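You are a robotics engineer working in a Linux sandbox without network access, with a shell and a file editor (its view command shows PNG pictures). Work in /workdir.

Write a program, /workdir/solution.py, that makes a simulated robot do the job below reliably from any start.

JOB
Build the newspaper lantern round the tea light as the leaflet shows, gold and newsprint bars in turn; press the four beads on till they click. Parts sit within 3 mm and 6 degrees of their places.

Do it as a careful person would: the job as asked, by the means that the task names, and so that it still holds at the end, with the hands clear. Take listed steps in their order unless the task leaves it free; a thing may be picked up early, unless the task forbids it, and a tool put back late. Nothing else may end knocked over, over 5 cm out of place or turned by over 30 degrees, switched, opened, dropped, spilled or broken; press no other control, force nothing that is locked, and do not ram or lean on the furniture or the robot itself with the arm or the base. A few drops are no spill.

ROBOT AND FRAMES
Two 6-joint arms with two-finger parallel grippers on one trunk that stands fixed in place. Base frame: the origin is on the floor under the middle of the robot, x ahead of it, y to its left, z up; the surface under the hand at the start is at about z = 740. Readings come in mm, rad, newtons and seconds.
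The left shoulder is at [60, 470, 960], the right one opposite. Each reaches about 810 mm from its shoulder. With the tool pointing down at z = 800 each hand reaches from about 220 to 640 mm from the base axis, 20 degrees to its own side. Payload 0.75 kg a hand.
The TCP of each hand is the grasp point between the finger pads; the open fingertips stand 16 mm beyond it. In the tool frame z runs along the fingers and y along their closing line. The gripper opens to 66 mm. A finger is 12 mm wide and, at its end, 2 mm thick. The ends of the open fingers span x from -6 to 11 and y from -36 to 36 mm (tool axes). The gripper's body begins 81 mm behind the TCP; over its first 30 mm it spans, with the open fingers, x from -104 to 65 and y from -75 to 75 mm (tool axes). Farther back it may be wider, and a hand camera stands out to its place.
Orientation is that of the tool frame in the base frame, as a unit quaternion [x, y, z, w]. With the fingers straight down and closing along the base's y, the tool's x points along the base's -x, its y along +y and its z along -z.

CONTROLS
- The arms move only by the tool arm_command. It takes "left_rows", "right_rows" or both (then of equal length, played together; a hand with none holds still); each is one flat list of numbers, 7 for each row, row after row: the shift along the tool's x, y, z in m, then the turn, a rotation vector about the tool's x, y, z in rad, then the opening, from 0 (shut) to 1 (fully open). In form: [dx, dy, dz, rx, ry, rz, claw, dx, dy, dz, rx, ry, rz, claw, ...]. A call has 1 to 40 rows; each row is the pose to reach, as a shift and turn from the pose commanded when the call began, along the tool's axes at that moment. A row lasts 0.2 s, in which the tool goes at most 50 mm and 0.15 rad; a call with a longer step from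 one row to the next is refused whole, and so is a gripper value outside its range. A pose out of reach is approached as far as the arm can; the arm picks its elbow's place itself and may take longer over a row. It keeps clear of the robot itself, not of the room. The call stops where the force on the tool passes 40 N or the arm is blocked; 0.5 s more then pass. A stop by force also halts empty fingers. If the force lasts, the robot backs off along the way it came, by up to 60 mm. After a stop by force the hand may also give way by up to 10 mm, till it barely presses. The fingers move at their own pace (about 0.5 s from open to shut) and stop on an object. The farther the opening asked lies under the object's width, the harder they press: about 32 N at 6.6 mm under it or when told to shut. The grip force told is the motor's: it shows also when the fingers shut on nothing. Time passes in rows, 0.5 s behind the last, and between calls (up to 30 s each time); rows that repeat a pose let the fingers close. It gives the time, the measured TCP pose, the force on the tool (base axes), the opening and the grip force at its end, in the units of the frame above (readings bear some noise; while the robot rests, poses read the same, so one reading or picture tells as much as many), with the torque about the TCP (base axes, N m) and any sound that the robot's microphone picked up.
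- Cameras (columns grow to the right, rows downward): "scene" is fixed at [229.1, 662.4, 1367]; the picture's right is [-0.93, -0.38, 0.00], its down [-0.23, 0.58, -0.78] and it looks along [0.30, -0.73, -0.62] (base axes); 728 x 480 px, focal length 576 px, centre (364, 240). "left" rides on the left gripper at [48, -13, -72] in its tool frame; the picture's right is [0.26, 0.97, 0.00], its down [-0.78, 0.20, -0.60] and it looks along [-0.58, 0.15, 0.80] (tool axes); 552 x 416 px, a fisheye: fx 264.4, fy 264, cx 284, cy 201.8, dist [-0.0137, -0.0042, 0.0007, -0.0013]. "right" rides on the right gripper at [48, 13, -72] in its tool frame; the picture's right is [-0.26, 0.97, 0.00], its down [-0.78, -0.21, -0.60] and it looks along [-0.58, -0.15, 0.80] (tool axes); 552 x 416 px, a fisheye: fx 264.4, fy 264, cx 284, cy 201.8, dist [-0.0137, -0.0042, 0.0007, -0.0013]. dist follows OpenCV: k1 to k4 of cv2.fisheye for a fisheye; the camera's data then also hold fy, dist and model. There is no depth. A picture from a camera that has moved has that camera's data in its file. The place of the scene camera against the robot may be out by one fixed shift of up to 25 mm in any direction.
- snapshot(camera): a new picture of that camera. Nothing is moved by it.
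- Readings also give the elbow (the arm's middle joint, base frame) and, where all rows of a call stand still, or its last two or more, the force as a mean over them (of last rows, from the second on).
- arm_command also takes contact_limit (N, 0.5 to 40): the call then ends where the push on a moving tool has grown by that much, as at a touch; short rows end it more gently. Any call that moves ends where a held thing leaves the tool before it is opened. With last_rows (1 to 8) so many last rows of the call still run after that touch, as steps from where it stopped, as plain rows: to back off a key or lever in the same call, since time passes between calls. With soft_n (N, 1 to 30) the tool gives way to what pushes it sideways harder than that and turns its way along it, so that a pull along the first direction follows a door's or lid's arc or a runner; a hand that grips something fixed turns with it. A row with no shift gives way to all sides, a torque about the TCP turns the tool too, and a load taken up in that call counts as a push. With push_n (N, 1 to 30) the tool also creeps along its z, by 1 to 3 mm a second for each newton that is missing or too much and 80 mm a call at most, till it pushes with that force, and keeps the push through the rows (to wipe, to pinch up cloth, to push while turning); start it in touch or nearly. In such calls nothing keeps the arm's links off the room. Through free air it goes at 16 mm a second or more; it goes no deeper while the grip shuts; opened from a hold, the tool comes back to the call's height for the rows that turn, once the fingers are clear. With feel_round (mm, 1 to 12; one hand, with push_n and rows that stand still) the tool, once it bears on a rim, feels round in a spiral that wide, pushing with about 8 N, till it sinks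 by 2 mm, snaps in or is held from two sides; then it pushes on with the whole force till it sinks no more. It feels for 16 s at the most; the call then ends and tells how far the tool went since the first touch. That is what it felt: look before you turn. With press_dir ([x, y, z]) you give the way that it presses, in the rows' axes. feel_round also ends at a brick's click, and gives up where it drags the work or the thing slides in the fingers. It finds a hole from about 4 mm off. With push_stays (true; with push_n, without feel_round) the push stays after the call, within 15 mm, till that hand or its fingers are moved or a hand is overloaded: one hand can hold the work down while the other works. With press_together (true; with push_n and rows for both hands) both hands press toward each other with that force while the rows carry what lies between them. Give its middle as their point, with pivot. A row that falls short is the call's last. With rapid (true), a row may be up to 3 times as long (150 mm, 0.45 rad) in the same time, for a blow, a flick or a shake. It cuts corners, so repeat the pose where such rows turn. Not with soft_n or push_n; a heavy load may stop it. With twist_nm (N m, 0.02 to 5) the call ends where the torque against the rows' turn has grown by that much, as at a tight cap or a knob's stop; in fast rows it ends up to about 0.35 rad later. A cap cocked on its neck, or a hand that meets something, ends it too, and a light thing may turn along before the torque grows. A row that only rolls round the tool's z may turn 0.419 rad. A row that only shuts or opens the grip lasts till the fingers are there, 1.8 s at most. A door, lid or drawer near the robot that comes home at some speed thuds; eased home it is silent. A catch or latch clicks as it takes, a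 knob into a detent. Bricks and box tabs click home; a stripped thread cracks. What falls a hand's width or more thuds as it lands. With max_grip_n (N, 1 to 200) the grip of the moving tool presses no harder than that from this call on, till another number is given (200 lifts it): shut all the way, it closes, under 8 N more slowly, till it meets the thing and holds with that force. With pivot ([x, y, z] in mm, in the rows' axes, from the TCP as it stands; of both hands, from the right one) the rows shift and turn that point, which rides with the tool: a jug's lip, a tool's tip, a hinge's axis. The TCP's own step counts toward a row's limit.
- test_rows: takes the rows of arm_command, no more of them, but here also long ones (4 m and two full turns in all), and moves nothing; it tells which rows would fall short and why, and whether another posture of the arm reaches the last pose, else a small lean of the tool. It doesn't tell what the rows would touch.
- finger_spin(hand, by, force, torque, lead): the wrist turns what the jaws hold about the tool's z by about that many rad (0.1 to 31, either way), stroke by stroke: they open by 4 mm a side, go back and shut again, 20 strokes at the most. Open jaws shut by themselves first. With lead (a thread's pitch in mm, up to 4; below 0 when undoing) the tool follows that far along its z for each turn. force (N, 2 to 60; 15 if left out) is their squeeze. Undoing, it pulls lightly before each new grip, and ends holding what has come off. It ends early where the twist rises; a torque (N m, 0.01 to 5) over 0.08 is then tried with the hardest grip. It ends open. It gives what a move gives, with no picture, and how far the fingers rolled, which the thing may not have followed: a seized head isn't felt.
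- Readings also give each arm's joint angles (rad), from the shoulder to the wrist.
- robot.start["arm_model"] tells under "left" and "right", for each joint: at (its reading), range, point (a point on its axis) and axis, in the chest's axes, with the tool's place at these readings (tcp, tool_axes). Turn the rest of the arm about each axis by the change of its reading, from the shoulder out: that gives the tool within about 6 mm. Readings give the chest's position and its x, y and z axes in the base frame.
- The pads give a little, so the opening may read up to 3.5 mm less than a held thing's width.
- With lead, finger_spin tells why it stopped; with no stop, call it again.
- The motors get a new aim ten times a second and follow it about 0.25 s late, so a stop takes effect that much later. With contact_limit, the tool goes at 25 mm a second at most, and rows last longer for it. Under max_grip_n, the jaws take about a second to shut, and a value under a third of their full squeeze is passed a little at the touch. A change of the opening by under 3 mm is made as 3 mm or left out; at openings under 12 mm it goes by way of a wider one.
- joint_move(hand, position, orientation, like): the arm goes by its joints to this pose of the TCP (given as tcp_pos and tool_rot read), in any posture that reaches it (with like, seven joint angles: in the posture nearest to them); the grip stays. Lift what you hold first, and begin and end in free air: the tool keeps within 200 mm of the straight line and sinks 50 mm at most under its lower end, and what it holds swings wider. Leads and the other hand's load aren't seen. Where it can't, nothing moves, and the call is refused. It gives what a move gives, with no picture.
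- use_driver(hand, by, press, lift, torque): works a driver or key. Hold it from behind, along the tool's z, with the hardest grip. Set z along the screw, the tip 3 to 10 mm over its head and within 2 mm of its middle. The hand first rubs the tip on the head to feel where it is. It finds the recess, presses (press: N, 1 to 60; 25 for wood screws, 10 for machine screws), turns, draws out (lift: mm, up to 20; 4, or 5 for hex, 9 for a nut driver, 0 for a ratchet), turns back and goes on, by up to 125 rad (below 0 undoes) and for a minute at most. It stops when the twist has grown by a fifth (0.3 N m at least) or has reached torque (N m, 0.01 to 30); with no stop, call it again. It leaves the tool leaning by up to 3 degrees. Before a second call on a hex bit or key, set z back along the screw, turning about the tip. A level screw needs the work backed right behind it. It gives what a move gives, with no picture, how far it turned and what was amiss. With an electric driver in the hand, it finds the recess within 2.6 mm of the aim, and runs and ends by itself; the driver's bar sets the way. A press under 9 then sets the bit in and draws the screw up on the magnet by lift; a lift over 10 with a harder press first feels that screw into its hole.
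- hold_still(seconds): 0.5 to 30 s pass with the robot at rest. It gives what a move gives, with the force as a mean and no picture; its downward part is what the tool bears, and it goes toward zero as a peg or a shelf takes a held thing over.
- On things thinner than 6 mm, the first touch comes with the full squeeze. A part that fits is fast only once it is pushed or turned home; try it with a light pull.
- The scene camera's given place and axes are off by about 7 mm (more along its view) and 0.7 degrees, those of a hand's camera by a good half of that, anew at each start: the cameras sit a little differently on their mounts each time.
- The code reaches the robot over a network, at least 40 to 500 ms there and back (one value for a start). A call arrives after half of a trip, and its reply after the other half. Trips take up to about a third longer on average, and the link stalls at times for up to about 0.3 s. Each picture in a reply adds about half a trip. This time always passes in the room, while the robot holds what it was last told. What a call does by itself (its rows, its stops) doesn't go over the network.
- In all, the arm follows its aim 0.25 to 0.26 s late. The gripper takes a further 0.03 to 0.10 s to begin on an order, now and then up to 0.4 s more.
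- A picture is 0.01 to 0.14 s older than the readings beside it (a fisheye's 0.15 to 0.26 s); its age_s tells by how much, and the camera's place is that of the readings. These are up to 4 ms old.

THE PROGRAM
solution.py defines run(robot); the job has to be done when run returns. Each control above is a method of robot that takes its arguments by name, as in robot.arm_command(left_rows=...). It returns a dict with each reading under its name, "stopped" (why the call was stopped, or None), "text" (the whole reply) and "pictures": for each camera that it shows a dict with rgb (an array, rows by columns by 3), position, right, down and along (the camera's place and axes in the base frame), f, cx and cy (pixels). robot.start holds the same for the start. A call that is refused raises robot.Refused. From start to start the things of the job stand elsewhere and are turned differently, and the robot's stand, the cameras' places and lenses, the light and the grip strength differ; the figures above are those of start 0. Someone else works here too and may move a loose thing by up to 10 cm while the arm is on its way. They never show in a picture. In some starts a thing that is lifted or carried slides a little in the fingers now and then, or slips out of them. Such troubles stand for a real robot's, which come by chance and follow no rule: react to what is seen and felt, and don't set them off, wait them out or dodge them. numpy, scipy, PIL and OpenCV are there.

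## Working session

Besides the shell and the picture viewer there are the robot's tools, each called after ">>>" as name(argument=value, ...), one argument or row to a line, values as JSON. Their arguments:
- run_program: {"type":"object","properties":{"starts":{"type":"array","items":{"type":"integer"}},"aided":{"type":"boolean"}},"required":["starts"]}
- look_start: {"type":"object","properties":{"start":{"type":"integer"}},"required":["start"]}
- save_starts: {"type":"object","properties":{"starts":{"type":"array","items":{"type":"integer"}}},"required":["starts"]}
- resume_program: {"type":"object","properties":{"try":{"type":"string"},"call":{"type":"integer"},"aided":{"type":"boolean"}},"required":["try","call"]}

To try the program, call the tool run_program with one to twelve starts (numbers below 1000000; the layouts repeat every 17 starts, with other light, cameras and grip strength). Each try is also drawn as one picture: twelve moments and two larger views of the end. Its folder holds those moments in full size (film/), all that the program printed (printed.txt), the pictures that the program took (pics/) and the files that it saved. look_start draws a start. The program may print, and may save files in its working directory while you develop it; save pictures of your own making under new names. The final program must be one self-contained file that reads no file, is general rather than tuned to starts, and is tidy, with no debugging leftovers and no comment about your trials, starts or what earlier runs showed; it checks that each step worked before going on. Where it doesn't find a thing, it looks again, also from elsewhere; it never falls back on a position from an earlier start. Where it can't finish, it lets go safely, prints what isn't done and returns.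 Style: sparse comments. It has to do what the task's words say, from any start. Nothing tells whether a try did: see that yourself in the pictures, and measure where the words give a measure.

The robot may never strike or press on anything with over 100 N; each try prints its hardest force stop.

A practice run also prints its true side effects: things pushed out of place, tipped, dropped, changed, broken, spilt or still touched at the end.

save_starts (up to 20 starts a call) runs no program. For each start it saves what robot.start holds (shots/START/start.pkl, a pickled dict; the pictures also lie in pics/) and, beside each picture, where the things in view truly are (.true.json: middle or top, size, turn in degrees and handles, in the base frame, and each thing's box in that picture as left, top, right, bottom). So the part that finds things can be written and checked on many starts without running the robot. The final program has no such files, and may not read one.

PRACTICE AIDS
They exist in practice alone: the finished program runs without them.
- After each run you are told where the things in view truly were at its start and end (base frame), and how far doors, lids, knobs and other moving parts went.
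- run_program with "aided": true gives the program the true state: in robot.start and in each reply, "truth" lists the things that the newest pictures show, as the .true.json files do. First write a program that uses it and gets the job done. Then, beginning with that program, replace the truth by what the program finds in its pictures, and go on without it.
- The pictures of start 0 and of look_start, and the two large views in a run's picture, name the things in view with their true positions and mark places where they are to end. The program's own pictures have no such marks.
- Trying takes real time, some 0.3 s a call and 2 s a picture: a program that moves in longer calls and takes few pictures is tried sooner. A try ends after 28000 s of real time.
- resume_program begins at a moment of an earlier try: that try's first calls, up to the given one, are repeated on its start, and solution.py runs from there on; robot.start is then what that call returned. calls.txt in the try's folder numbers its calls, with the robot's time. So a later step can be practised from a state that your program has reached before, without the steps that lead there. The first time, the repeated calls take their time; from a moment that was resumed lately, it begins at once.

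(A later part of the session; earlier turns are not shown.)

```bash
cd /workdir && cat src/a_base.py src/b_solids.py src/c_models.py
```

```text
"""Builds the newspaper lantern: tea light, four layers of bars, crown, four beads.

The hand cameras do all the seeing: outlines of solid models are fitted to their pictures, which
tells where the parts are and how far each arm truly is from its readings. Units are mm and rad.
"""
import re
from contextlib import suppress
from functools import partial
from itertools import product
from operator import itemgetter

import cv2
import numpy as np
from scipy.ndimage import gaussian_filter1d
from scipy.optimize import linear_sum_assignment
from scipy.spatial import ConvexHull, cKDTree
from scipy.spatial.distance import cdist
from scipy.spatial.transform import Rotation

TAU = 2 * np.pi
UP = np.array([0.0, 0.0, 1.0])
first = itemgetter(0)
log = print  # DEV


# ---------------------------------------------------------------- rigid motions

def rot(vector):
    return Rotation.from_rotvec(vector).as_matrix()


def rotvec(matrix):
    return Rotation.from_matrix(matrix[:3, :3]).as_rotvec()


def rx(a):
    c, s = np.cos(a), np.sin(a)
    return np.array([[1, 0, 0], [0, c, -s], [0, s, c]])


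def ry(a):
    c, s = np.cos(a), np.sin(a)
    return np.array([[c, 0, s], [0, 1, 0], [-s, 0, c]])


def rz(a):
    c, s = np.cos(a), np.sin(a)
    return np.array([[c, -s, 0], [s, c, 0], [0, 0, 1]])


def pose(turn=None, place=(0, 0, 0)):
    m = np.eye(4)
    if turn is not None:
        m[:3, :3] = turn
    m[:3, 3] = place
    return m


def shift(x=0.0, y=0.0, z=0.0):
    return pose(None, (x, y, z))


def inv(m):
    return pose(m[:3, :3].T, -m[:3, :3].T @ m[:3, 3])


def carry(m, points):
    return np.asarray(points, float) @ m[:3, :3].T + m[:3, 3]


def twist(m):
    return np.r_[m[:3, 3], rotvec(m)]


def untwist(t):
    return pose(rot(t[3:]), t[:3])


def unit(v):
    v = np.asarray(v, float)
    return v / np.maximum(np.linalg.norm(v, axis=-1, keepdims=True), 1e-12)


def swing(a, b):
    """The least turn that takes direction a to direction b."""
    axis = np.cross(a, b)
    if np.linalg.norm(axis) < 1e-9:
        axis = np.cross(a, np.roll(a, 1) + [0.3, 0, 0])
    return rot(unit(axis) * np.arccos(np.clip(np.dot(unit(a), unit(b)), -1, 1)))


def yaw_of(m):
    return np.arctan2(m[1, 0], m[0, 0])


def roll_of(m):
    return np.arctan2(m[2, 1], m[2, 2])


def tilt_of(m):
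    return np.arccos(np.clip(m[2, 2], -1, 1))


def wrap(angle, period=TAU):
    return (angle + period / 2) % period - period / 2


# ---------------------------------------------------------------- solids

class Cylinder:
    def __init__(self, start, end, radius, stuff, rims=True):
        start, end = np.array(start, float), np.array(end, float)
        self.centre, self.axis = (start + end) / 2, unit(end - start)
        self.half, self.radius = np.linalg.norm(end - start) / 2, radius
        self.stuff, self.rims = stuff, rims
        self.bound = np.hypot(self.half, radius)

    def hit(self, origin, rays):
        o = origin - self.centre
        oz, dz = o @ self.axis, rays @ self.axis
        dz = np.where(np.abs(dz) < 1e-9, 1e-9, dz)
        a = np.maximum(1 - dz * dz, 1e-12)
        b = rays @ o - oz * dz
        disc = b * b - a * (o @ o - oz * oz - self.radius ** 2)
        root = np.sqrt(np.maximum(disc, 0))
        t0, t1 = (-self.half - oz) / dz, (self.half - oz) / dz
        near = np.maximum((-b - root) / a, np.minimum(t0, t1))
        far = np.minimum((-b + root) / a, np.maximum(t0, t1))
        return np.where((disc > 0) & (near < far) & (near > 0), near, np.inf)

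    def outline(self, eye, step):
        o = eye - self.centre
        height = o @ self.axis
        flat = o - height * self.axis
        away = np.linalg.norm(flat)
        e1 = unit(flat) if away > 1e-6 else swing(UP, self.axis)[:, 0]
        e2 = np.cross(self.axis, e1)
        cos = min(self.radius / max(away, 1e-6), 1.0)
        points, tangents = [np.zeros((0, 3))], [np.zeros((0, 3))]
        if cos < 1:
            count = max(1, int(2 * self.half * away / (o @ o) / step))
            along = ((np.arange(count) + 0.5) / count * 2 - 1)[:, None] * self.half * self.axis
            for sign in (-1, 1):
                points.append(along + self.radius * (cos * e1 + sign * np.sqrt(1 - cos * cos) * e2))
                tangents.append(np.tile(self.axis, (count, 1)))
        if self.rims:
            count = max(8, int(TAU * self.radius / np.linalg.norm(o) / step))
            angles = (np.arange(count)[:, None] + 0.5) * TAU / count
            for sign in (-1, 1):
                a = angles[(np.cos(angles[:, 0]) > cos) != (sign * height > self.half)]
                points.append(self.radius * (np.cos(a) * e1 + np.sin(a) * e2) + sign * self.half * self.axis)
                tangents.append(np.cos(a) * e2 - np.sin(a) * e1)
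        return np.vstack(points) + self.centre, np.vstack(tangents)


class Ball:
    def __init__(self, centre, radius, stuff):
        self.centre, self.bound, self.stuff = np.array(centre, float), radius, stuff

    def hit(self, origin, rays):
        o = origin - self.centre
        b = rays @ o
        disc = b * b - o @ o + self.bound ** 2
        near = -b - np.sqrt(np.maximum(disc, 0))
        return np.where((disc > 0) & (near > 0), near, np.inf)

    def outline(self, eye, step):
        e1, e2, toward = swing(UP, eye - self.centre).T
        sin = min(self.bound / np.linalg.norm(eye - self.centre), 0.99)
        count = max(12, int(TAU * sin / step))
        a = np.arange(count)[:, None] * TAU / count
        rim = np.sqrt(1 - sin * sin) * (np.cos(a) * e1 + np.sin(a) * e2) + sin * toward
        return self.centre + self.bound * rim, np.cos(a) * e2 - np.sin(a) * e1


class Spot:
    """The dark mouth of a hole."""

    def __init__(self, centre, normal, radius):
        self.centre, self.axes, self.bound, self.stuff = np.array(centre, float), swing(UP, normal), radius, HOLE

    def hit(self, origin, rays):
        o, normal = origin - self.centre, self.axes[:, 2]
        depth = -(o @ normal) / np.minimum(rays @ normal, -1e-9)
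        return np.where((depth > 0) & (np.linalg.norm(o + depth[:, None] * rays, axis=1) < self.bound), depth - 0.1, np.inf)

    def outline(self, eye, step):
        e1, e2, normal = self.axes.T
        a = np.arange(10 if unit(eye - self.centre) @ normal > 0.4 else 0)[:, None] * TAU / 10
        return self.centre + self.bound * (np.cos(a) * e1 + np.sin(a) * e2), np.cos(a) * e2 - np.sin(a) * e1


class Hull:
    def __init__(self, corners, stuff):
        corners = np.array(corners, float)
        hull = ConvexHull(corners)
        self.corners, self.centre, self.stuff, self.planes = corners, corners.mean(0), stuff, hull.equations
        self.bound = np.linalg.norm(corners - self.centre, axis=1).max()
        self.edges = [(i, j, corners[np.delete(face, k)])
                      for i, face in enumerate(hull.simplices)
                      for k, j in enumerate(hull.neighbors[i]) if i < j]

    def hit(self, origin, rays):
        slope = rays @ self.planes[:, :3].T
        slope = np.where(np.abs(slope) < 1e-9, 1e-9, slope)
        t = -(self.planes[:, :3] @ origin + self.planes[:, 3]) / slope
        near, far = np.where(slope < 0, t, -np.inf).max(1), np.where(slope > 0, t, np.inf).min(1)
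        return np.where((near < far) & (near > 0), near, np.inf)

    def outline(self, eye, step):
        front = self.planes[:, :3] @ eye + self.planes[:, 3] > 0
        points, tangents = [np.zeros((0, 3))], [np.zeros((0, 3))]
        for i, j, (a, b) in self.edges:
            if front[i] != front[j]:
                share = np.linspace(0, 1, 33)
                rays = unit(a + share[:, None] * (b - a) - eye)
                swept = np.r_[0, np.cumsum(np.linalg.norm(np.diff(rays, axis=0), axis=1))]
                count = int(swept[-1] / step)
                share = np.interp((np.arange(count) + 0.5) / max(count, 1) * swept[-1], swept, share)
                points.append(a + share[:, None] * (b - a))
                tangents.append(np.tile(unit(b - a), (count, 1)))
        return np.vstack(points), np.vstack(tangents)


def box(xs, ys, zs, stuff):
    return Hull([(x, y, z) for x in xs for y in ys for z in zs], stuff)


def hoop(radius, thickness, z, stuff, count=20):
    a = np.arange(count + 1) * TAU / count
    p = np.c_[radius * np.cos(a), radius * np.sin(a), np.full(count + 1, z)]
    return [Cylinder(p[i], p[i + 1], thickness / 2, stuff, rims=False) for i in range(count)]


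def cast(bodies, origin, rays):
    """Depth, stuff and body index of what each ray meets first. A body is (solids, pose)."""
    depth = np.full(len(rays), np.inf)
    stuff, which = np.full(len(rays), UNKNOWN), np.full(len(rays), -1)
    for index, (solids, place) in enumerate(bodies):
        o, d = carry(inv(place), origin), rays @ place[:3, :3]
        for solid in solids:
            to = solid.centre - o
            near = np.flatnonzero(to @ to - np.maximum(d @ to, 0) ** 2 < solid.bound ** 2)
            if len(near):
                t = solid.hit(o, d[near])
                closer = t < depth[near]
                near = near[closer]
                depth[near], stuff[near], which[near] = t[closer], solid.stuff, index
    return depth, stuff, which


# ---------------------------------------------------------------- the things

BLUE, TABLE, BROWN, DOWEL, GOLD, NEWS, RED, GREEN, WHITE, BLACK, HOLE, UNKNOWN = range(12)
# Looks of each stuff against the blue board: log(R/G), log(B/G), log(G).
LOOKS = np.array([(0, 0, 0), (0.36, -0.44, 0.27), (0.59, -0.5, -0.37), (0.4, -0.48, -0.04),
                  (0.41, -0.52, -0.15), (0.25, -0.23, 0.06), (0.8, -0.04, -0.7), (-0.58, -0.68, -0.2),
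                  (0.23, -0.22, 0.37), (0.28, -0.24, -1.12), (0.38, -0.45, -1.3), (0.33, -0.38, 0.2)])

BOARD_THICK = 12.0
FOOT_HALF, FOOT_TOP = 60.0, 18.0
SPAN, POST_RADIUS, POST_TOP = 42.0, 2.5, 91.0
EYE_RADIUS, BAR_HEIGHT, BEAD_RADIUS = 10.0, 14.0, 9.0
POSTS = np.array([(x, y) for x in (-SPAN, SPAN) for y in (-SPAN, SPAN)])

# The site frame lies on the board's top under the middle of the foot, x along the board's short side.
TABLE_TOP = [box((-400, 500), (-700, 700), (-40, -BOARD_THICK), TABLE)]
BOARD = [box((-160, 120), (-280, 280), (-0.5, 0), BLUE)]
FOOT = ([box((-FOOT_HALF, FOOT_HALF), (-FOOT_HALF, FOOT_HALF), (0, FOOT_TOP), BROWN)]
        + [Cylinder((x, y, FOOT_TOP), (x, y, POST_TOP - POST_RADIUS), POST_RADIUS, DOWEL, rims=False) for x, y in POSTS]
        + [Ball((x, y, POST_TOP - POST_RADIUS), POST_RADIUS, DOWEL) for x, y in POSTS]
        + hoop(23, 4.5, FOOT_TOP + 2, GOLD))
PEGS = [Cylinder((*p, 0), (*p, 10), 3.3, DOWEL) for a in (-64, 64) for b in (-35, 35) for p in ((a, b), (b, a))]


def finger(side, sections):
    return Hull([(x, side * y, z) for z, xs, ys in sections for x in xs for y in ys], BLACK)


FINGER_END = [(16, (-0.4, 9.4), (0, 0.8)), (-30, (-16.4, 19.1), (4.3, 20.1))]
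FINGER_ROOT = [(-30.5, (-17, 18), (4.4, 20)), (-46, (-22, 30), (5, 24)), (-56, (-24, 32), (5, 24)), (-80, (-20, 22), (5, 24))]
FINGERS = {side: [finger(side, FINGER_END), finger(side, FINGER_ROOT)] for side in (-1, 1)}


def finger_bodies(tool, width):
    return [(FINGERS[side], tool @ shift(y=side * width / 2)) for side in (-1, 1)]
```

```bash
cd /workdir && cat src/e_arm.py src/f_room.py src/g_kinds.py
```

```text
# ---------------------------------------------------------------- arms

UPPER_ARM, ELBOW_BEND, FOREARM, HAND = 305.85, 0.196, 300.0, 199.7
LOWEST = np.array([-2.9, -1.7, 0.55, -2.9, 0.3, -2.9])
HIGHEST = np.array([2.9, 1.15, 2.9, 2.9, 2.1, 2.9])
DOWN = ry(np.pi)
GAPE = 66.0
# How far the command must lead each joint against friction and sag: when it falls and when it rises.
LEADS = np.array([[-2.5, -54, -13, -2, -3, -2], [2.5, -6, -1, 2, 3, 2]]) / 1000
STIFFNESS = np.array([200, 200, 200, 60, 60, 20])  # N m per rad


def forward(side, q):
    """The tool's pose in the base frame. side is 1 for the left arm and -1 for the right."""
    turret = rz(-side * q[0])
    forearm = turret @ ry(q[1] + q[2])
    tool = forearm @ rz(-side * q[3]) @ ry(q[4]) @ rz(-side * q[5])
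    wrist = (60, side * 470, 960) + UPPER_ARM * turret @ ry(q[1] + ELBOW_BEND)[:, 2] + FOREARM * forearm[:, 2]
    return pose(tool, wrist + HAND * tool[:, 2])


def backward(side, tools):
    """Joint angles for one pose or many, elbow up; a pose out of reach gives a straight elbow."""
    x, y, z = np.moveaxis(tools[..., :3, 3] - HAND * tools[..., :3, 2] - (60, side * 470, 960), -1, 0)
    heading, out = np.arctan2(y, x), np.hypot(x, y)
    bend = np.arccos(np.clip((out ** 2 + z ** 2 - UPPER_ARM ** 2 - FOREARM ** 2) / (2 * UPPER_ARM * FOREARM), -1, 1))
    lean = np.arctan2(out, z) - np.arctan2(FOREARM * np.sin(bend), UPPER_ARM + FOREARM * np.cos(bend))
    ch, sh, c, s = (a[..., None] for a in (np.cos(heading), np.sin(heading), np.cos(lean + bend), np.sin(lean + bend)))
    ahead = ch * tools[..., 0, :3] + sh * tools[..., 1, :3]
    across = ch * tools[..., 1, :3] - sh * tools[..., 0, :3]
    under, along = c * ahead - s * tools[..., 2, :3], s * ahead + c * tools[..., 2, :3]
    return np.stack([-side * heading, lean - ELBOW_BEND, bend + ELBOW_BEND,
                     -side * np.arctan2(across[..., 2], under[..., 2]), np.arccos(np.clip(along[..., 2], -1, 1)),
                     -side * np.arctan2(along[..., 1], -along[..., 0])], -1)


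def slopes_of(function, values):
    """How a pose changes, in its own frame, with each of the values it depends on."""
    back = inv(function(values))
    return np.array([twist(back @ function(values + step)) for step in np.eye(len(values)) * 1e-5]).T / 1e-5


def between(a, b, share):
    return pose(a[:3, :3] @ rot(share * rotvec(inv(a) @ b)), a[:3, 3] + share * (b[:3, 3] - a[:3, 3]))


def raised(tools, rise):
    """Tool poses drawn back as steeply as the slot between the fingers allows."""
    across, tools = tools[..., :3, 1], tools.copy()
    tools[..., :3, 3] += rise * unit(UP - across * across[..., 2:])
    return tools


class Gauge:
    """Kalman filter for an arm's errors: its stand, joint zeros, tool, and a rest that fades as the arm moves."""

    REST = np.square([1.0, 1.0, 1.0, 0.005, 0.005, 0.005])

    def __init__(self, side, site):
        self.side, self.site, self.anchor = side, site, np.zeros(6)
        self.errors = np.zeros(24)
        self.spread = np.diag(np.r_[np.square([25, 25, 8, 0.01, 0.01, 0.1, 0.02, 0.02, 0.03, 0.05, 0.05, 0.05,
                                               1.5, 1.5, 1.5, 0.008, 0.008, 0.008]), self.REST])

    @property
    def base(self):
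        return untwist(self.errors[:6]) @ inv(self.site)

    def fade(self, q):
        return np.exp(-np.linalg.norm((q - self.anchor) * [2, 2, 2, 1, 1, 0.7]))

    def tool(self, q, errors=None):
        """The true tool pose in the site frame at these joint readings."""
        e = self.errors if errors is None else errors
        return (untwist(e[:6]) @ inv(self.site) @ forward(self.side, q + e[6:12])
                @ untwist(e[12:18] + self.fade(q) * e[18:]))

    def joints(self, tools, rest=0.0):
        e = self.errors
        return backward(self.side, inv(self.base) @ tools @ inv(untwist(e[12:18] + rest * e[18:]))) - e[6:12]

    def exact_joints(self, tool):
        return self.joints(tool, self.fade(self.joints(tool)))

    def doubt(self, q):
        """Moves the filter to these readings and gives the spread of the tool's pose there."""
        keep = np.r_[np.ones(18), np.full(6, self.fade(q))]
        self.errors, self.anchor = self.errors * keep, q
        self.spread = self.spread * np.outer(keep, keep) + np.diag(np.r_[np.zeros(18), self.REST * (1.03 - keep[-1] ** 2)])
        slopes = slopes_of(lambda e: self.tool(q, e), self.errors)
        return slopes @ self.spread @ slopes.T

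    def learn(self, q, tool, spread):
        """Takes in the pose and spread that a picture gave, starting from doubt(q)."""
        slopes = slopes_of(lambda e: self.tool(q, e), self.errors)
        before = slopes @ self.spread @ slopes.T
        gain = self.spread @ slopes.T @ np.linalg.inv(before)
        for _ in range(3):
            self.errors = self.errors + gain @ twist(inv(self.tool(q)) @ tool)
        self.spread = self.spread - gain @ (before - spread) @ gain.T


class Hand:
    """An arm with its gripper and camera. Poses are true ones, in the site frame."""

    def __init__(self, robot, name):
        self.robot, self.name, self.side = robot, name, 1 if name == 'left' else -1
        self.gauge, self.opening, self.clicked = Gauge(self.side, pose()), GAPE, False
        self.read(robot.start)
        self.mount = self.told_mount = inv(forward(self.side, self.q)) @ camera_of(robot.start['pictures'][name])
        self.aim, self.trim, self.synced, self.load = self.q, np.zeros(6), False, None

    def read(self, reply):
        self.stopped = reply['stopped'] or ('the arm fell short' if 'out of reach' in reply['text'] else None)
        self.width = reply[self.name + '_width']
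        self.listen(reply)
        told = pose(Rotation.from_quat(reply[self.name + '_tool_rot']).as_matrix(), reply[self.name + '_tcp_pos'])
        q = np.delete(reply[self.name + '_joint angles'], 2)
        weights = np.array([0.01, 0.01, 0.01, 1, 1, 1])
        slopes = slopes_of(lambda j: forward(self.side, j), q) * weights[:, None]
        rest = twist(inv(forward(self.side, q)) @ told) * weights
        self.q = q + np.linalg.solve(slopes.T @ slopes + np.eye(6), slopes.T @ rest)
        if self.stopped:
            self.aim, self.synced = self.q, False

    def listen(self, reply):
        self.clicked |= bool(re.search('heard.*(snap|click)', reply['text']))

    @property
    def tool(self):
        return self.gauge.tool(self.q)

    def snapshot(self):
        self.listen(reply := self.robot.snapshot(camera=self.name))
        picture = reply['pictures'][self.name]
        self.q = backward(self.side, camera_of(picture) @ inv(self.told_mount))
        return picture

    def take(self, part, hold, grasp):
        self.load, part.hand, part.hold, part.grasp = part, self, hold, grasp

    def let_go(self):
        part, self.load = self.load, None
        part.rest, part.hand = part.place, None

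    def leave_in(self, seat):
        self.load.seat, self.load.giver, self.load.clicked = seat, self, self.clicked
        self.let_go()

    def sync(self):
        if not self.synced:
            self.jump(self.aim)

    def jump(self, q):
        """Goes to joint readings by an absolute move, after which the commanded pose is known."""
        goal, self.aim, self.synced = forward(self.side, q), q, True
        self.read(self.robot.joint_move(hand=self.name, position=goal[:3, 3].tolist(),
                                        orientation=Rotation.from_matrix(goal[:3, :3]).as_quat().tolist(),
                                        like=np.insert(q, 2, 0).tolist()))

    def send(self, aims):
        """Plays commanded joint angles as rows; False if the robot stopped on the way."""
        goals, last = [], forward(self.side, self.aim)
        for aim in aims:
            goal = forward(self.side, aim)
            step = twist(inv(last) @ goal)
            count = int(max(np.linalg.norm(step[:3]) / 48, np.linalg.norm(step[3:]) / 0.145)) + 1
            goals += [between(last, goal, (i + 1) / count) for i in range(count)]
            last = goal
        for start in range(0, len(goals), 40):
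            back, batch = inv(forward(self.side, self.aim)), goals[start:start + 40]
            rows = [np.r_[twist(back @ goal) / [1000, 1000, 1000, 1, 1, 1], self.opening / GAPE] for goal in batch]
            self.aim = backward(self.side, batch[-1])
            self.read(self.robot.arm_command(**{self.name + '_rows': np.round(rows, 7).ravel().tolist()}))
            if self.stopped:
                return False
        return True

    def follow(self, path):
        """Takes the joint readings along a path, leading each joint by its friction."""
        aims, last, aim = [], self.q, self.aim
        for q in path:
            moving = np.abs(q - last) > 0.001
            aim = np.where(moving, q + self.trim + np.where(q > last, LEADS[1], LEADS[0]), aim)
            last = np.where(moving, q, last)
            aims.append(aim)
        return self.send(aims)

    def straight(self, start, goal, step):
        move = twist(inv(start) @ goal)
        count = int(max(np.linalg.norm(move[:3]), 300 * np.linalg.norm(move[3:])) / step) + 1
        return [self.gauge.exact_joints(between(start, goal, (i + 1) / count)) for i in range(count)]

    def line(self, goal, step):
        self.follow(self.straight(self.tool, goal, step))

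    def settle(self, goal, point, within, tries=4):
        """Comes down to a pose, again and again if need be, each joint always from the same side.

        If something holds the tool up, it stays just above that, and tells how far above the pose.
        """
        level, high, sunk, rise = unit(goal[:3, 1] * [1, 1, 0]), np.inf, 0.0, 0.0
        for attempt in range(tries + 1):
            if attempt == tries and not rise:
                break
            q, above = self.gauge.exact_joints(goal), raised(goal, 9)
            away = self.gauge.exact_joints(above) - q
            away = np.where(away < 0, -1, 1) * np.maximum(np.abs(away), [0.004, 0.012, 0.01, 0.008, 0.008, 0.008])
            away[1] = -abs(away[1])
            if not self.follow(self.straight(self.tool, above, 15)[:-1] + [q + away * s for s in (1, 1, 0.75, 0.5, 0.25, 0)]):
                break
            miss = carry(self.tool, point) - carry(goal, point)
            log('    settle', miss)
            step = -np.clip(miss, -4, 4) * (0.8 if attempt == 0 else 0.5)
            if miss[2] > max(within[2], high - 0.25) and not rise:
                rise, step[2], goal = miss[2] + 0.4, -sunk, shift(z=miss[2] + 0.4) @ goal
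                log('    held up', rise)
            self.trim += self.steps_for(step, point)
            high, sunk = miss[2] if miss[2] > within[2] else np.inf, sunk + step[2]
            if np.all(np.abs([miss @ np.cross(level, UP), miss @ level, miss[2]]) < within):
                break
        return rise

    def slopes(self, point):
        """How a point of the tool moves, and how the tool turns, in the site's axes with each joint."""
        slopes = slopes_of(lambda q: self.gauge.tool(q) @ shift(*point), self.q)
        return np.vstack([self.tool[:3, :3] @ slopes[:3], self.tool[:3, :3] @ slopes[3:]])

    def steps_for(self, move, point):
        slopes = self.slopes(point) * np.array([1, 1, 1, 100, 100, 100])[:, None]
        return np.linalg.solve(slopes.T @ slopes + 400 * np.eye(6), slopes.T @ np.r_[move, 0, 0, 0])

    def grip(self, opening):
        self.opening = float(np.clip(opening, 0, GAPE))
        self.send([self.aim])


def camera_of(picture):
    axes = Rotation.from_matrix(np.c_[picture['right'], picture['down'], picture['along']]).as_matrix()
    return pose(axes, picture['position'])


# ---------------------------------------------------------------- room to move

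def balls(points, radius):
    points = np.vstack(points)
    return np.c_[points, np.full(len(points), radius)]


def circle(radius, count, x=0.0, y=0.0, z=0.0):
    a = np.arange(count) * TAU / count
    return np.c_[x + radius * np.cos(a), y + radius * np.sin(a), np.full(count, z)]


def rim(xs, ys, z):
    corners = np.array([(xs[i], ys[j], z) for i, j in ((0, 0), (0, 1), (1, 1), (1, 0), (0, 0))])
    return [np.linspace(a, b, int(np.linalg.norm(b - a) / 7)) for a, b in zip(corners, corners[1:])]


def moved(place, bulk):
    return np.c_[carry(place, bulk[:, :3]), bulk[:, 3]]


FITTINGS = np.vstack([
    balls([np.linspace((*p, FOOT_TOP), (*p, POST_TOP - POST_RADIUS), 16) for p in POSTS], POST_RADIUS),
    balls([peg.centre + 2 * UP for peg in PEGS], 3.5),
    balls([(x, y, 3) for x in (20, 80) for y in (-180, -240)], 3),
    balls(rim((-58, 58), (-58, 58), FOOT_TOP - 2) + [circle(23, 24, z=FOOT_TOP + 2)], 2)])
TOWER = [box((-52, 52), (-52, 52), (0, POST_TOP), BROWN)]
BOARD_RIM = balls(rim((-158, 118), (-278, 278), -2), 2)

PALM = [box((-20, 20), (-76, 76), (-105, -81), BLACK), box((20, 65), (-28, 28), (-105, -74), BLACK),
        box((-120, -20), (-22, 22), (-140, -95), BLACK), box((-42, 32), (-35, 35), (-230, -105), BLACK)]
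ARM_BULK = np.vstack([balls([(0, y, z) for y in (-30, 30) for z in (5, -25, -55)], 28),
                      balls([(0, y, -95) for y in (-55, 0, 55)] + [(x, 0, -105) for x in (-95, -50, 40)], 36),
                      balls([(0, 0, z) for z in (-140, -180, -220)], 45)])
TIP = np.array([4.5, 0.0, 16.0])
DECK_CORNER = (200, np.inf, 855)


def beyond_board(x, y):
    return np.maximum(np.abs(x + 20) - 140, np.abs(y) - 280)


def beyond_foot(x, y):
    return np.maximum(np.abs(x), np.abs(y)) - FOOT_HALF


def floor_height(x, y):
    return np.where(beyond_foot(x, y) < 0, FOOT_TOP, np.where(beyond_board(x, y) < 0, 0, -BOARD_THICK))


def gripper_gap(tools, width, bulk):
    """How far the gripper stays from a set of balls, for each of many tool poses. Its far parts get a margin."""
    hulls = [(hull, side * width / 2, margin) for side in (-1, 1) for hull, margin in zip(FINGERS[side], (0, 2))]
    hulls += [(hull, 0, 8) for hull in PALM]
    local = (bulk[None, :, :3] - tools[:, None, :3, 3]) @ tools[:, :3, :3]
    gap = np.full(len(tools), 80.0)
    for hull, y, margin in hulls:
        points = local - (0, y, 0)
        row, column = np.nonzero(np.sum((points - hull.centre) ** 2, 2) < (hull.bound + 35 + bulk[:, 3]) ** 2)
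        away = (points[row, column] @ hull.planes[:, :3].T + hull.planes[:, 3]).max(1)
        np.minimum.at(gap, row, away - bulk[column, 3] - margin)
    return gap


def ground_gap(tools, width, wall, base=None):
    """How far the gripper stays from the work, from the leaflet beyond x = wall, and from the robot's own deck."""
    corners = np.vstack([hull.corners + (0, side * width / 2, 0) for side in (-1, 1) for hull in FINGERS[side]]
                        + [hull.corners for hull in PALM])
    points = corners @ tools[:, :3, :3].transpose(0, 2, 1) + tools[:, None, :3, 3]
    x, y, z = np.moveaxis(points, -1, 0)
    # Fingertips may go near the ground; the palm may not.
    allowance = np.where(corners[:, 2] > 0, 4, np.where(corners[:, 2] < -70, -4, 0))
    gap = np.minimum(z - floor_height(x, y) + allowance, (wall + 0.7 * (z + BOARD_THICK) - x) * 0.8)
    if base is not None:
        gap = np.minimum(gap, (carry(inv(base), points) - DECK_CORNER).max(2))
    return gap.min(1)


def load_gap(places, load, bulk):
    """How far a part stays from a set of balls, for each of many poses."""
    points = load[:, :3] @ places[:, :3, :3].transpose(0, 2, 1) + places[:, None, :3, 3]
    away, index = cKDTree(bulk[:, :3]).query(points, k=2)
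    return ((away - bulk[index, 3]).min(2) - load[:, 3]).min(1)


def strain(q):
    """A cost for postures in which the arm is inexact: elbow or wrist nearly straight."""
    cost = ((np.maximum(1.0 - q[..., 2], 0) / 0.2) ** 2 + (np.maximum(0.8 - q[..., 4], 0) / 0.25) ** 2
            + 0.04 * (q[..., 3] ** 2 + q[..., 5] ** 2))
    return np.where(np.all((q > LOWEST) & (q < HIGHEST), -1), cost, np.inf)


# ---------------------------------------------------------------- the parts

def sphere(count):
    """Directions spread evenly all round."""
    z, a = 1 - (2 * np.arange(count) + 1) / count, np.arange(count) * 2.39996
    return np.c_[np.sqrt(1 - z * z) * np.cos(a), np.sqrt(1 - z * z) * np.sin(a), z]


def grip_at(x, depth, tilt, heading=0.0):
    """The tool's pose on a part, with the lower corner of the fingertips at that depth."""
    return pose(rz(heading) @ ry(tilt) @ DOWN, (x, 0, depth + 4.9 * abs(np.sin(tilt)))) @ shift(*-TIP)


class Hold:
    """A way to hold parts.

    widths: the least and the most that the gripper reads in it; wide, loose: the openings to come down over a
    part and to let it go; grips: tool poses on the part, each with its cost.
    """

    def __init__(self, widths, wide, loose, grips):
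        self.widths, self.wide, self.loose = widths, wide, loose
        self.grips, self.fees = (np.array(a) for a in zip(*grips))


class Kind:
    """What all parts of one sort share.

    period: the turn after which it looks the same, 0 if it is round; under: from its origin down to its underside;
    mouth: the height at which it meets its place; clear: the agreement with pictures that leaves no doubt;
    holds: the first is for building, the others only for setting it down elsewhere.
    """

    def __init__(self, name, count, shape, bulk, period, under, mouth, clear, holds):
        self.name, self.count, self.shape, self.bulk, self.period = name, count, shape, bulk, period
        self.under, self.mouth, self.clear, self.holds, self.hold = under, mouth, clear, holds, holds[0]
        self.turns = np.array([pose(rz(a)) for a in np.arange(0, TAU - 0.01, period or TAU / 24)])
        if period:
            self.turns = np.vstack([self.turns, self.turns @ pose(rx(np.pi))])
        self.holes = [solid for solid in shape if solid.stuff == HOLE]
        many = np.repeat(bulk, 100 // len(bulk) + 1, 0)
        ways = sphere(len(many))[np.arange(len(many)) * 37 % len(many)]
        skin, halo = many[:, :3] + 0.75 * many[:, 3:] * ways, many[:, :3] + (many[:, 3:] + 11) * unit(ways * (1, 1, 0))
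        halo = halo[(cdist(halo, bulk[:, :3]) - bulk[:, 3]).min(1) > 8]
        self.probes = np.vstack([skin, halo])
        self.signs = np.r_[np.full(len(skin), 1 / len(skin)), np.full(len(halo), -0.6 / len(halo))]


TILTS = np.arange(-0.9, 0.65, 0.1)
BY_RODS = Hold((3, 6), 19, 12,
               [(grip_at(x, depth, tilt), (x / 22) ** 2 + (tilt / 0.6) ** 2 + (depth + 5))
                for depth in (-5, -2.5) for x in (-18, -9, 0, 9, 18) for tilt in TILTS if abs(x - 16 * np.tan(tilt)) < 22])
ASKEW = Hold((3, 13.5), 24, 22,
             [(pose(rx(side * roll)) @ grip_at(x, -4.5, tilt), (x / 22) ** 2 + (tilt / 0.6) ** 2 + fee)
              for roll, fee in ((0, 0), (0.25, 0.5), (0.5, 2), (1.05, 0), (1.2, 0.5), (1.35, 2), (1.55, 6))
              for side in (-1, 1) for x in (-14, 0, 14) for tilt in TILTS[1::2] if abs(x - 16 * np.tan(tilt)) < 22])
BY_EYE = Hold((15, 22), 33, 28,
              [(grip_at(x, -4.5, tilt, heading), 1 + (heading / 0.8) ** 2 + (tilt / 0.6) ** 2)
               for x in (-SPAN, SPAN) for heading in np.arange(-0.9, 1, 0.3) for tilt in TILTS[1::2]])


def bar_kind(name, stuff):
    shape = ([Cylinder((x, 0, -6.7), (x, 0, 6.7), EYE_RADIUS, stuff) for x in (-SPAN, SPAN)]
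             + [Cylinder((-33, 0, z), (33, 0, z), 2.95, stuff, rims=False) for z in (-3.3, 3.3)]
             + [Spot((x, 0, 6.7 * side), side * UP, 3.4) for x in (-SPAN, SPAN) for side in (-1, 1)])
    bulk = balls([circle(6.5, 8, x, 0, z) for x in (-SPAN, SPAN) for z in (-3.5, 3.5)]
                 + [np.linspace((-30, 0, z), (30, 0, z), 11) for z in (-3.5, 3.5)], 3.5)
    return Kind(name, 4, shape, bulk, np.pi, 7, POST_TOP, 0.62, (BY_RODS, ASKEW, BY_EYE))


GOLD_BAR, NEWS_BAR = bar_kind('gold bar', GOLD), bar_kind('newsprint bar', NEWS)
BARS = (GOLD_BAR, NEWS_BAR)
CROWN = Kind('crown', 1,
             [Cylinder((x, y, -4), (x, y, 4), EYE_RADIUS, GOLD) for x, y in POSTS]
             + [Cylinder((*p * 0.58, 0), (*p * 0.85, 0), 3, GOLD, rims=False) for p in POSTS]
             + hoop(32.5, 4, -2, RED) + hoop(32.5, 4, 2, RED),
             np.vstack([balls([circle(6, 8, *p) for p in POSTS], 4), balls([circle(32.5, 40, z=z) for z in (-2, 2)], 2),
                        balls([(*p * s, 0) for p in POSTS for s in (0.64, 0.72, 0.8)], 3)]),
             np.pi / 2, 4, POST_TOP, 0.4,
             [Hold((1.5, 5.5), 18, 10,
                   [(pose(rz(a)) @ grip_at(32.5, -3.3, tilt, heading), (a / 0.5) ** 2 + (tilt / 0.4) ** 2)
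                    for a in (-0.35, 0, 0.35) for heading in (-np.pi / 2, np.pi / 2) for tilt in TILTS[1::2]])])
LIGHT = Kind('tea light', 1,
             [Cylinder((0, 0, 0), (0, 0, 18), 19, WHITE), Cylinder((0, 0, 18), (0, 0, 34), 3, GOLD, rims=False)],
             balls([circle(15, 16, z=4), circle(15, 16, z=14), circle(8, 8, z=14), (0, 0, 24), (0, 0, 32)], 4),
             0, 0, FOOT_TOP + 4.5, 0.55,
             [Hold((32, 39), 51, 44, [(grip_at(0, 7, tilt), (tilt / 0.5) ** 2) for tilt in TILTS])])
BY_SIDES = Hold((12, 19), 28, 23, [(pose(ry(tilt) @ DOWN) @ shift(-TIP[0], 0, -13), min((tilt / 0.7) ** 2, 3 * abs(tilt)))
                                   for tilt in np.arange(-3.15, 3.1, 0.15)])
ANYHOW = Hold((12, 19), 25, 23,
              [(pose(rz(a) @ rx(roll) @ ry(tilt) @ DOWN) @ shift(x - TIP[0], 0, depth - 16),
                3.5 + 0.4 * abs(x) - 0.7 * depth + roll ** 2)
               for a in (0, TAU / 48) for roll in np.arange(-0.45, 0.5, 0.15) for tilt in np.arange(-0.9, 0.95, 0.15)
               for x in (-2.5, 0, 2.5) for depth in (1.5, 3)])
BEAD = Kind('bead', 4, [Ball((0, 0, 0), BEAD_RADIUS, GREEN)], balls([(0, 0, 0)], BEAD_RADIUS),
            0, 7, POST_TOP, 0.44, (BY_SIDES, ANYHOW))
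KINDS = (CROWN, LIGHT, NEWS_BAR, GOLD_BAR, BEAD)


class Part:
    def __init__(self, kind):
        self.kind, self.rest, self.views, self.sides = kind, pose(), [], []
        self.hand = self.hold = self.grasp = self.goal = self.seat = self.giver = None
        self.handled = self.misses = self.presses = 0
        self.studied = self.plain = self.steady = self.clicked = self.done = False

    @property
    def place(self):
        return self.hand.tool @ self.grasp if self.hand else self.rest

    @place.setter
    def place(self, place):
        self.rest = place
        if self.hand:
            self.grasp = inv(self.hand.tool) @ place

    @property
    def body(self):
        return self.kind.shape, self.place

    @property
    def bulk(self):
        return moved(self.place, self.kind.bulk)
```

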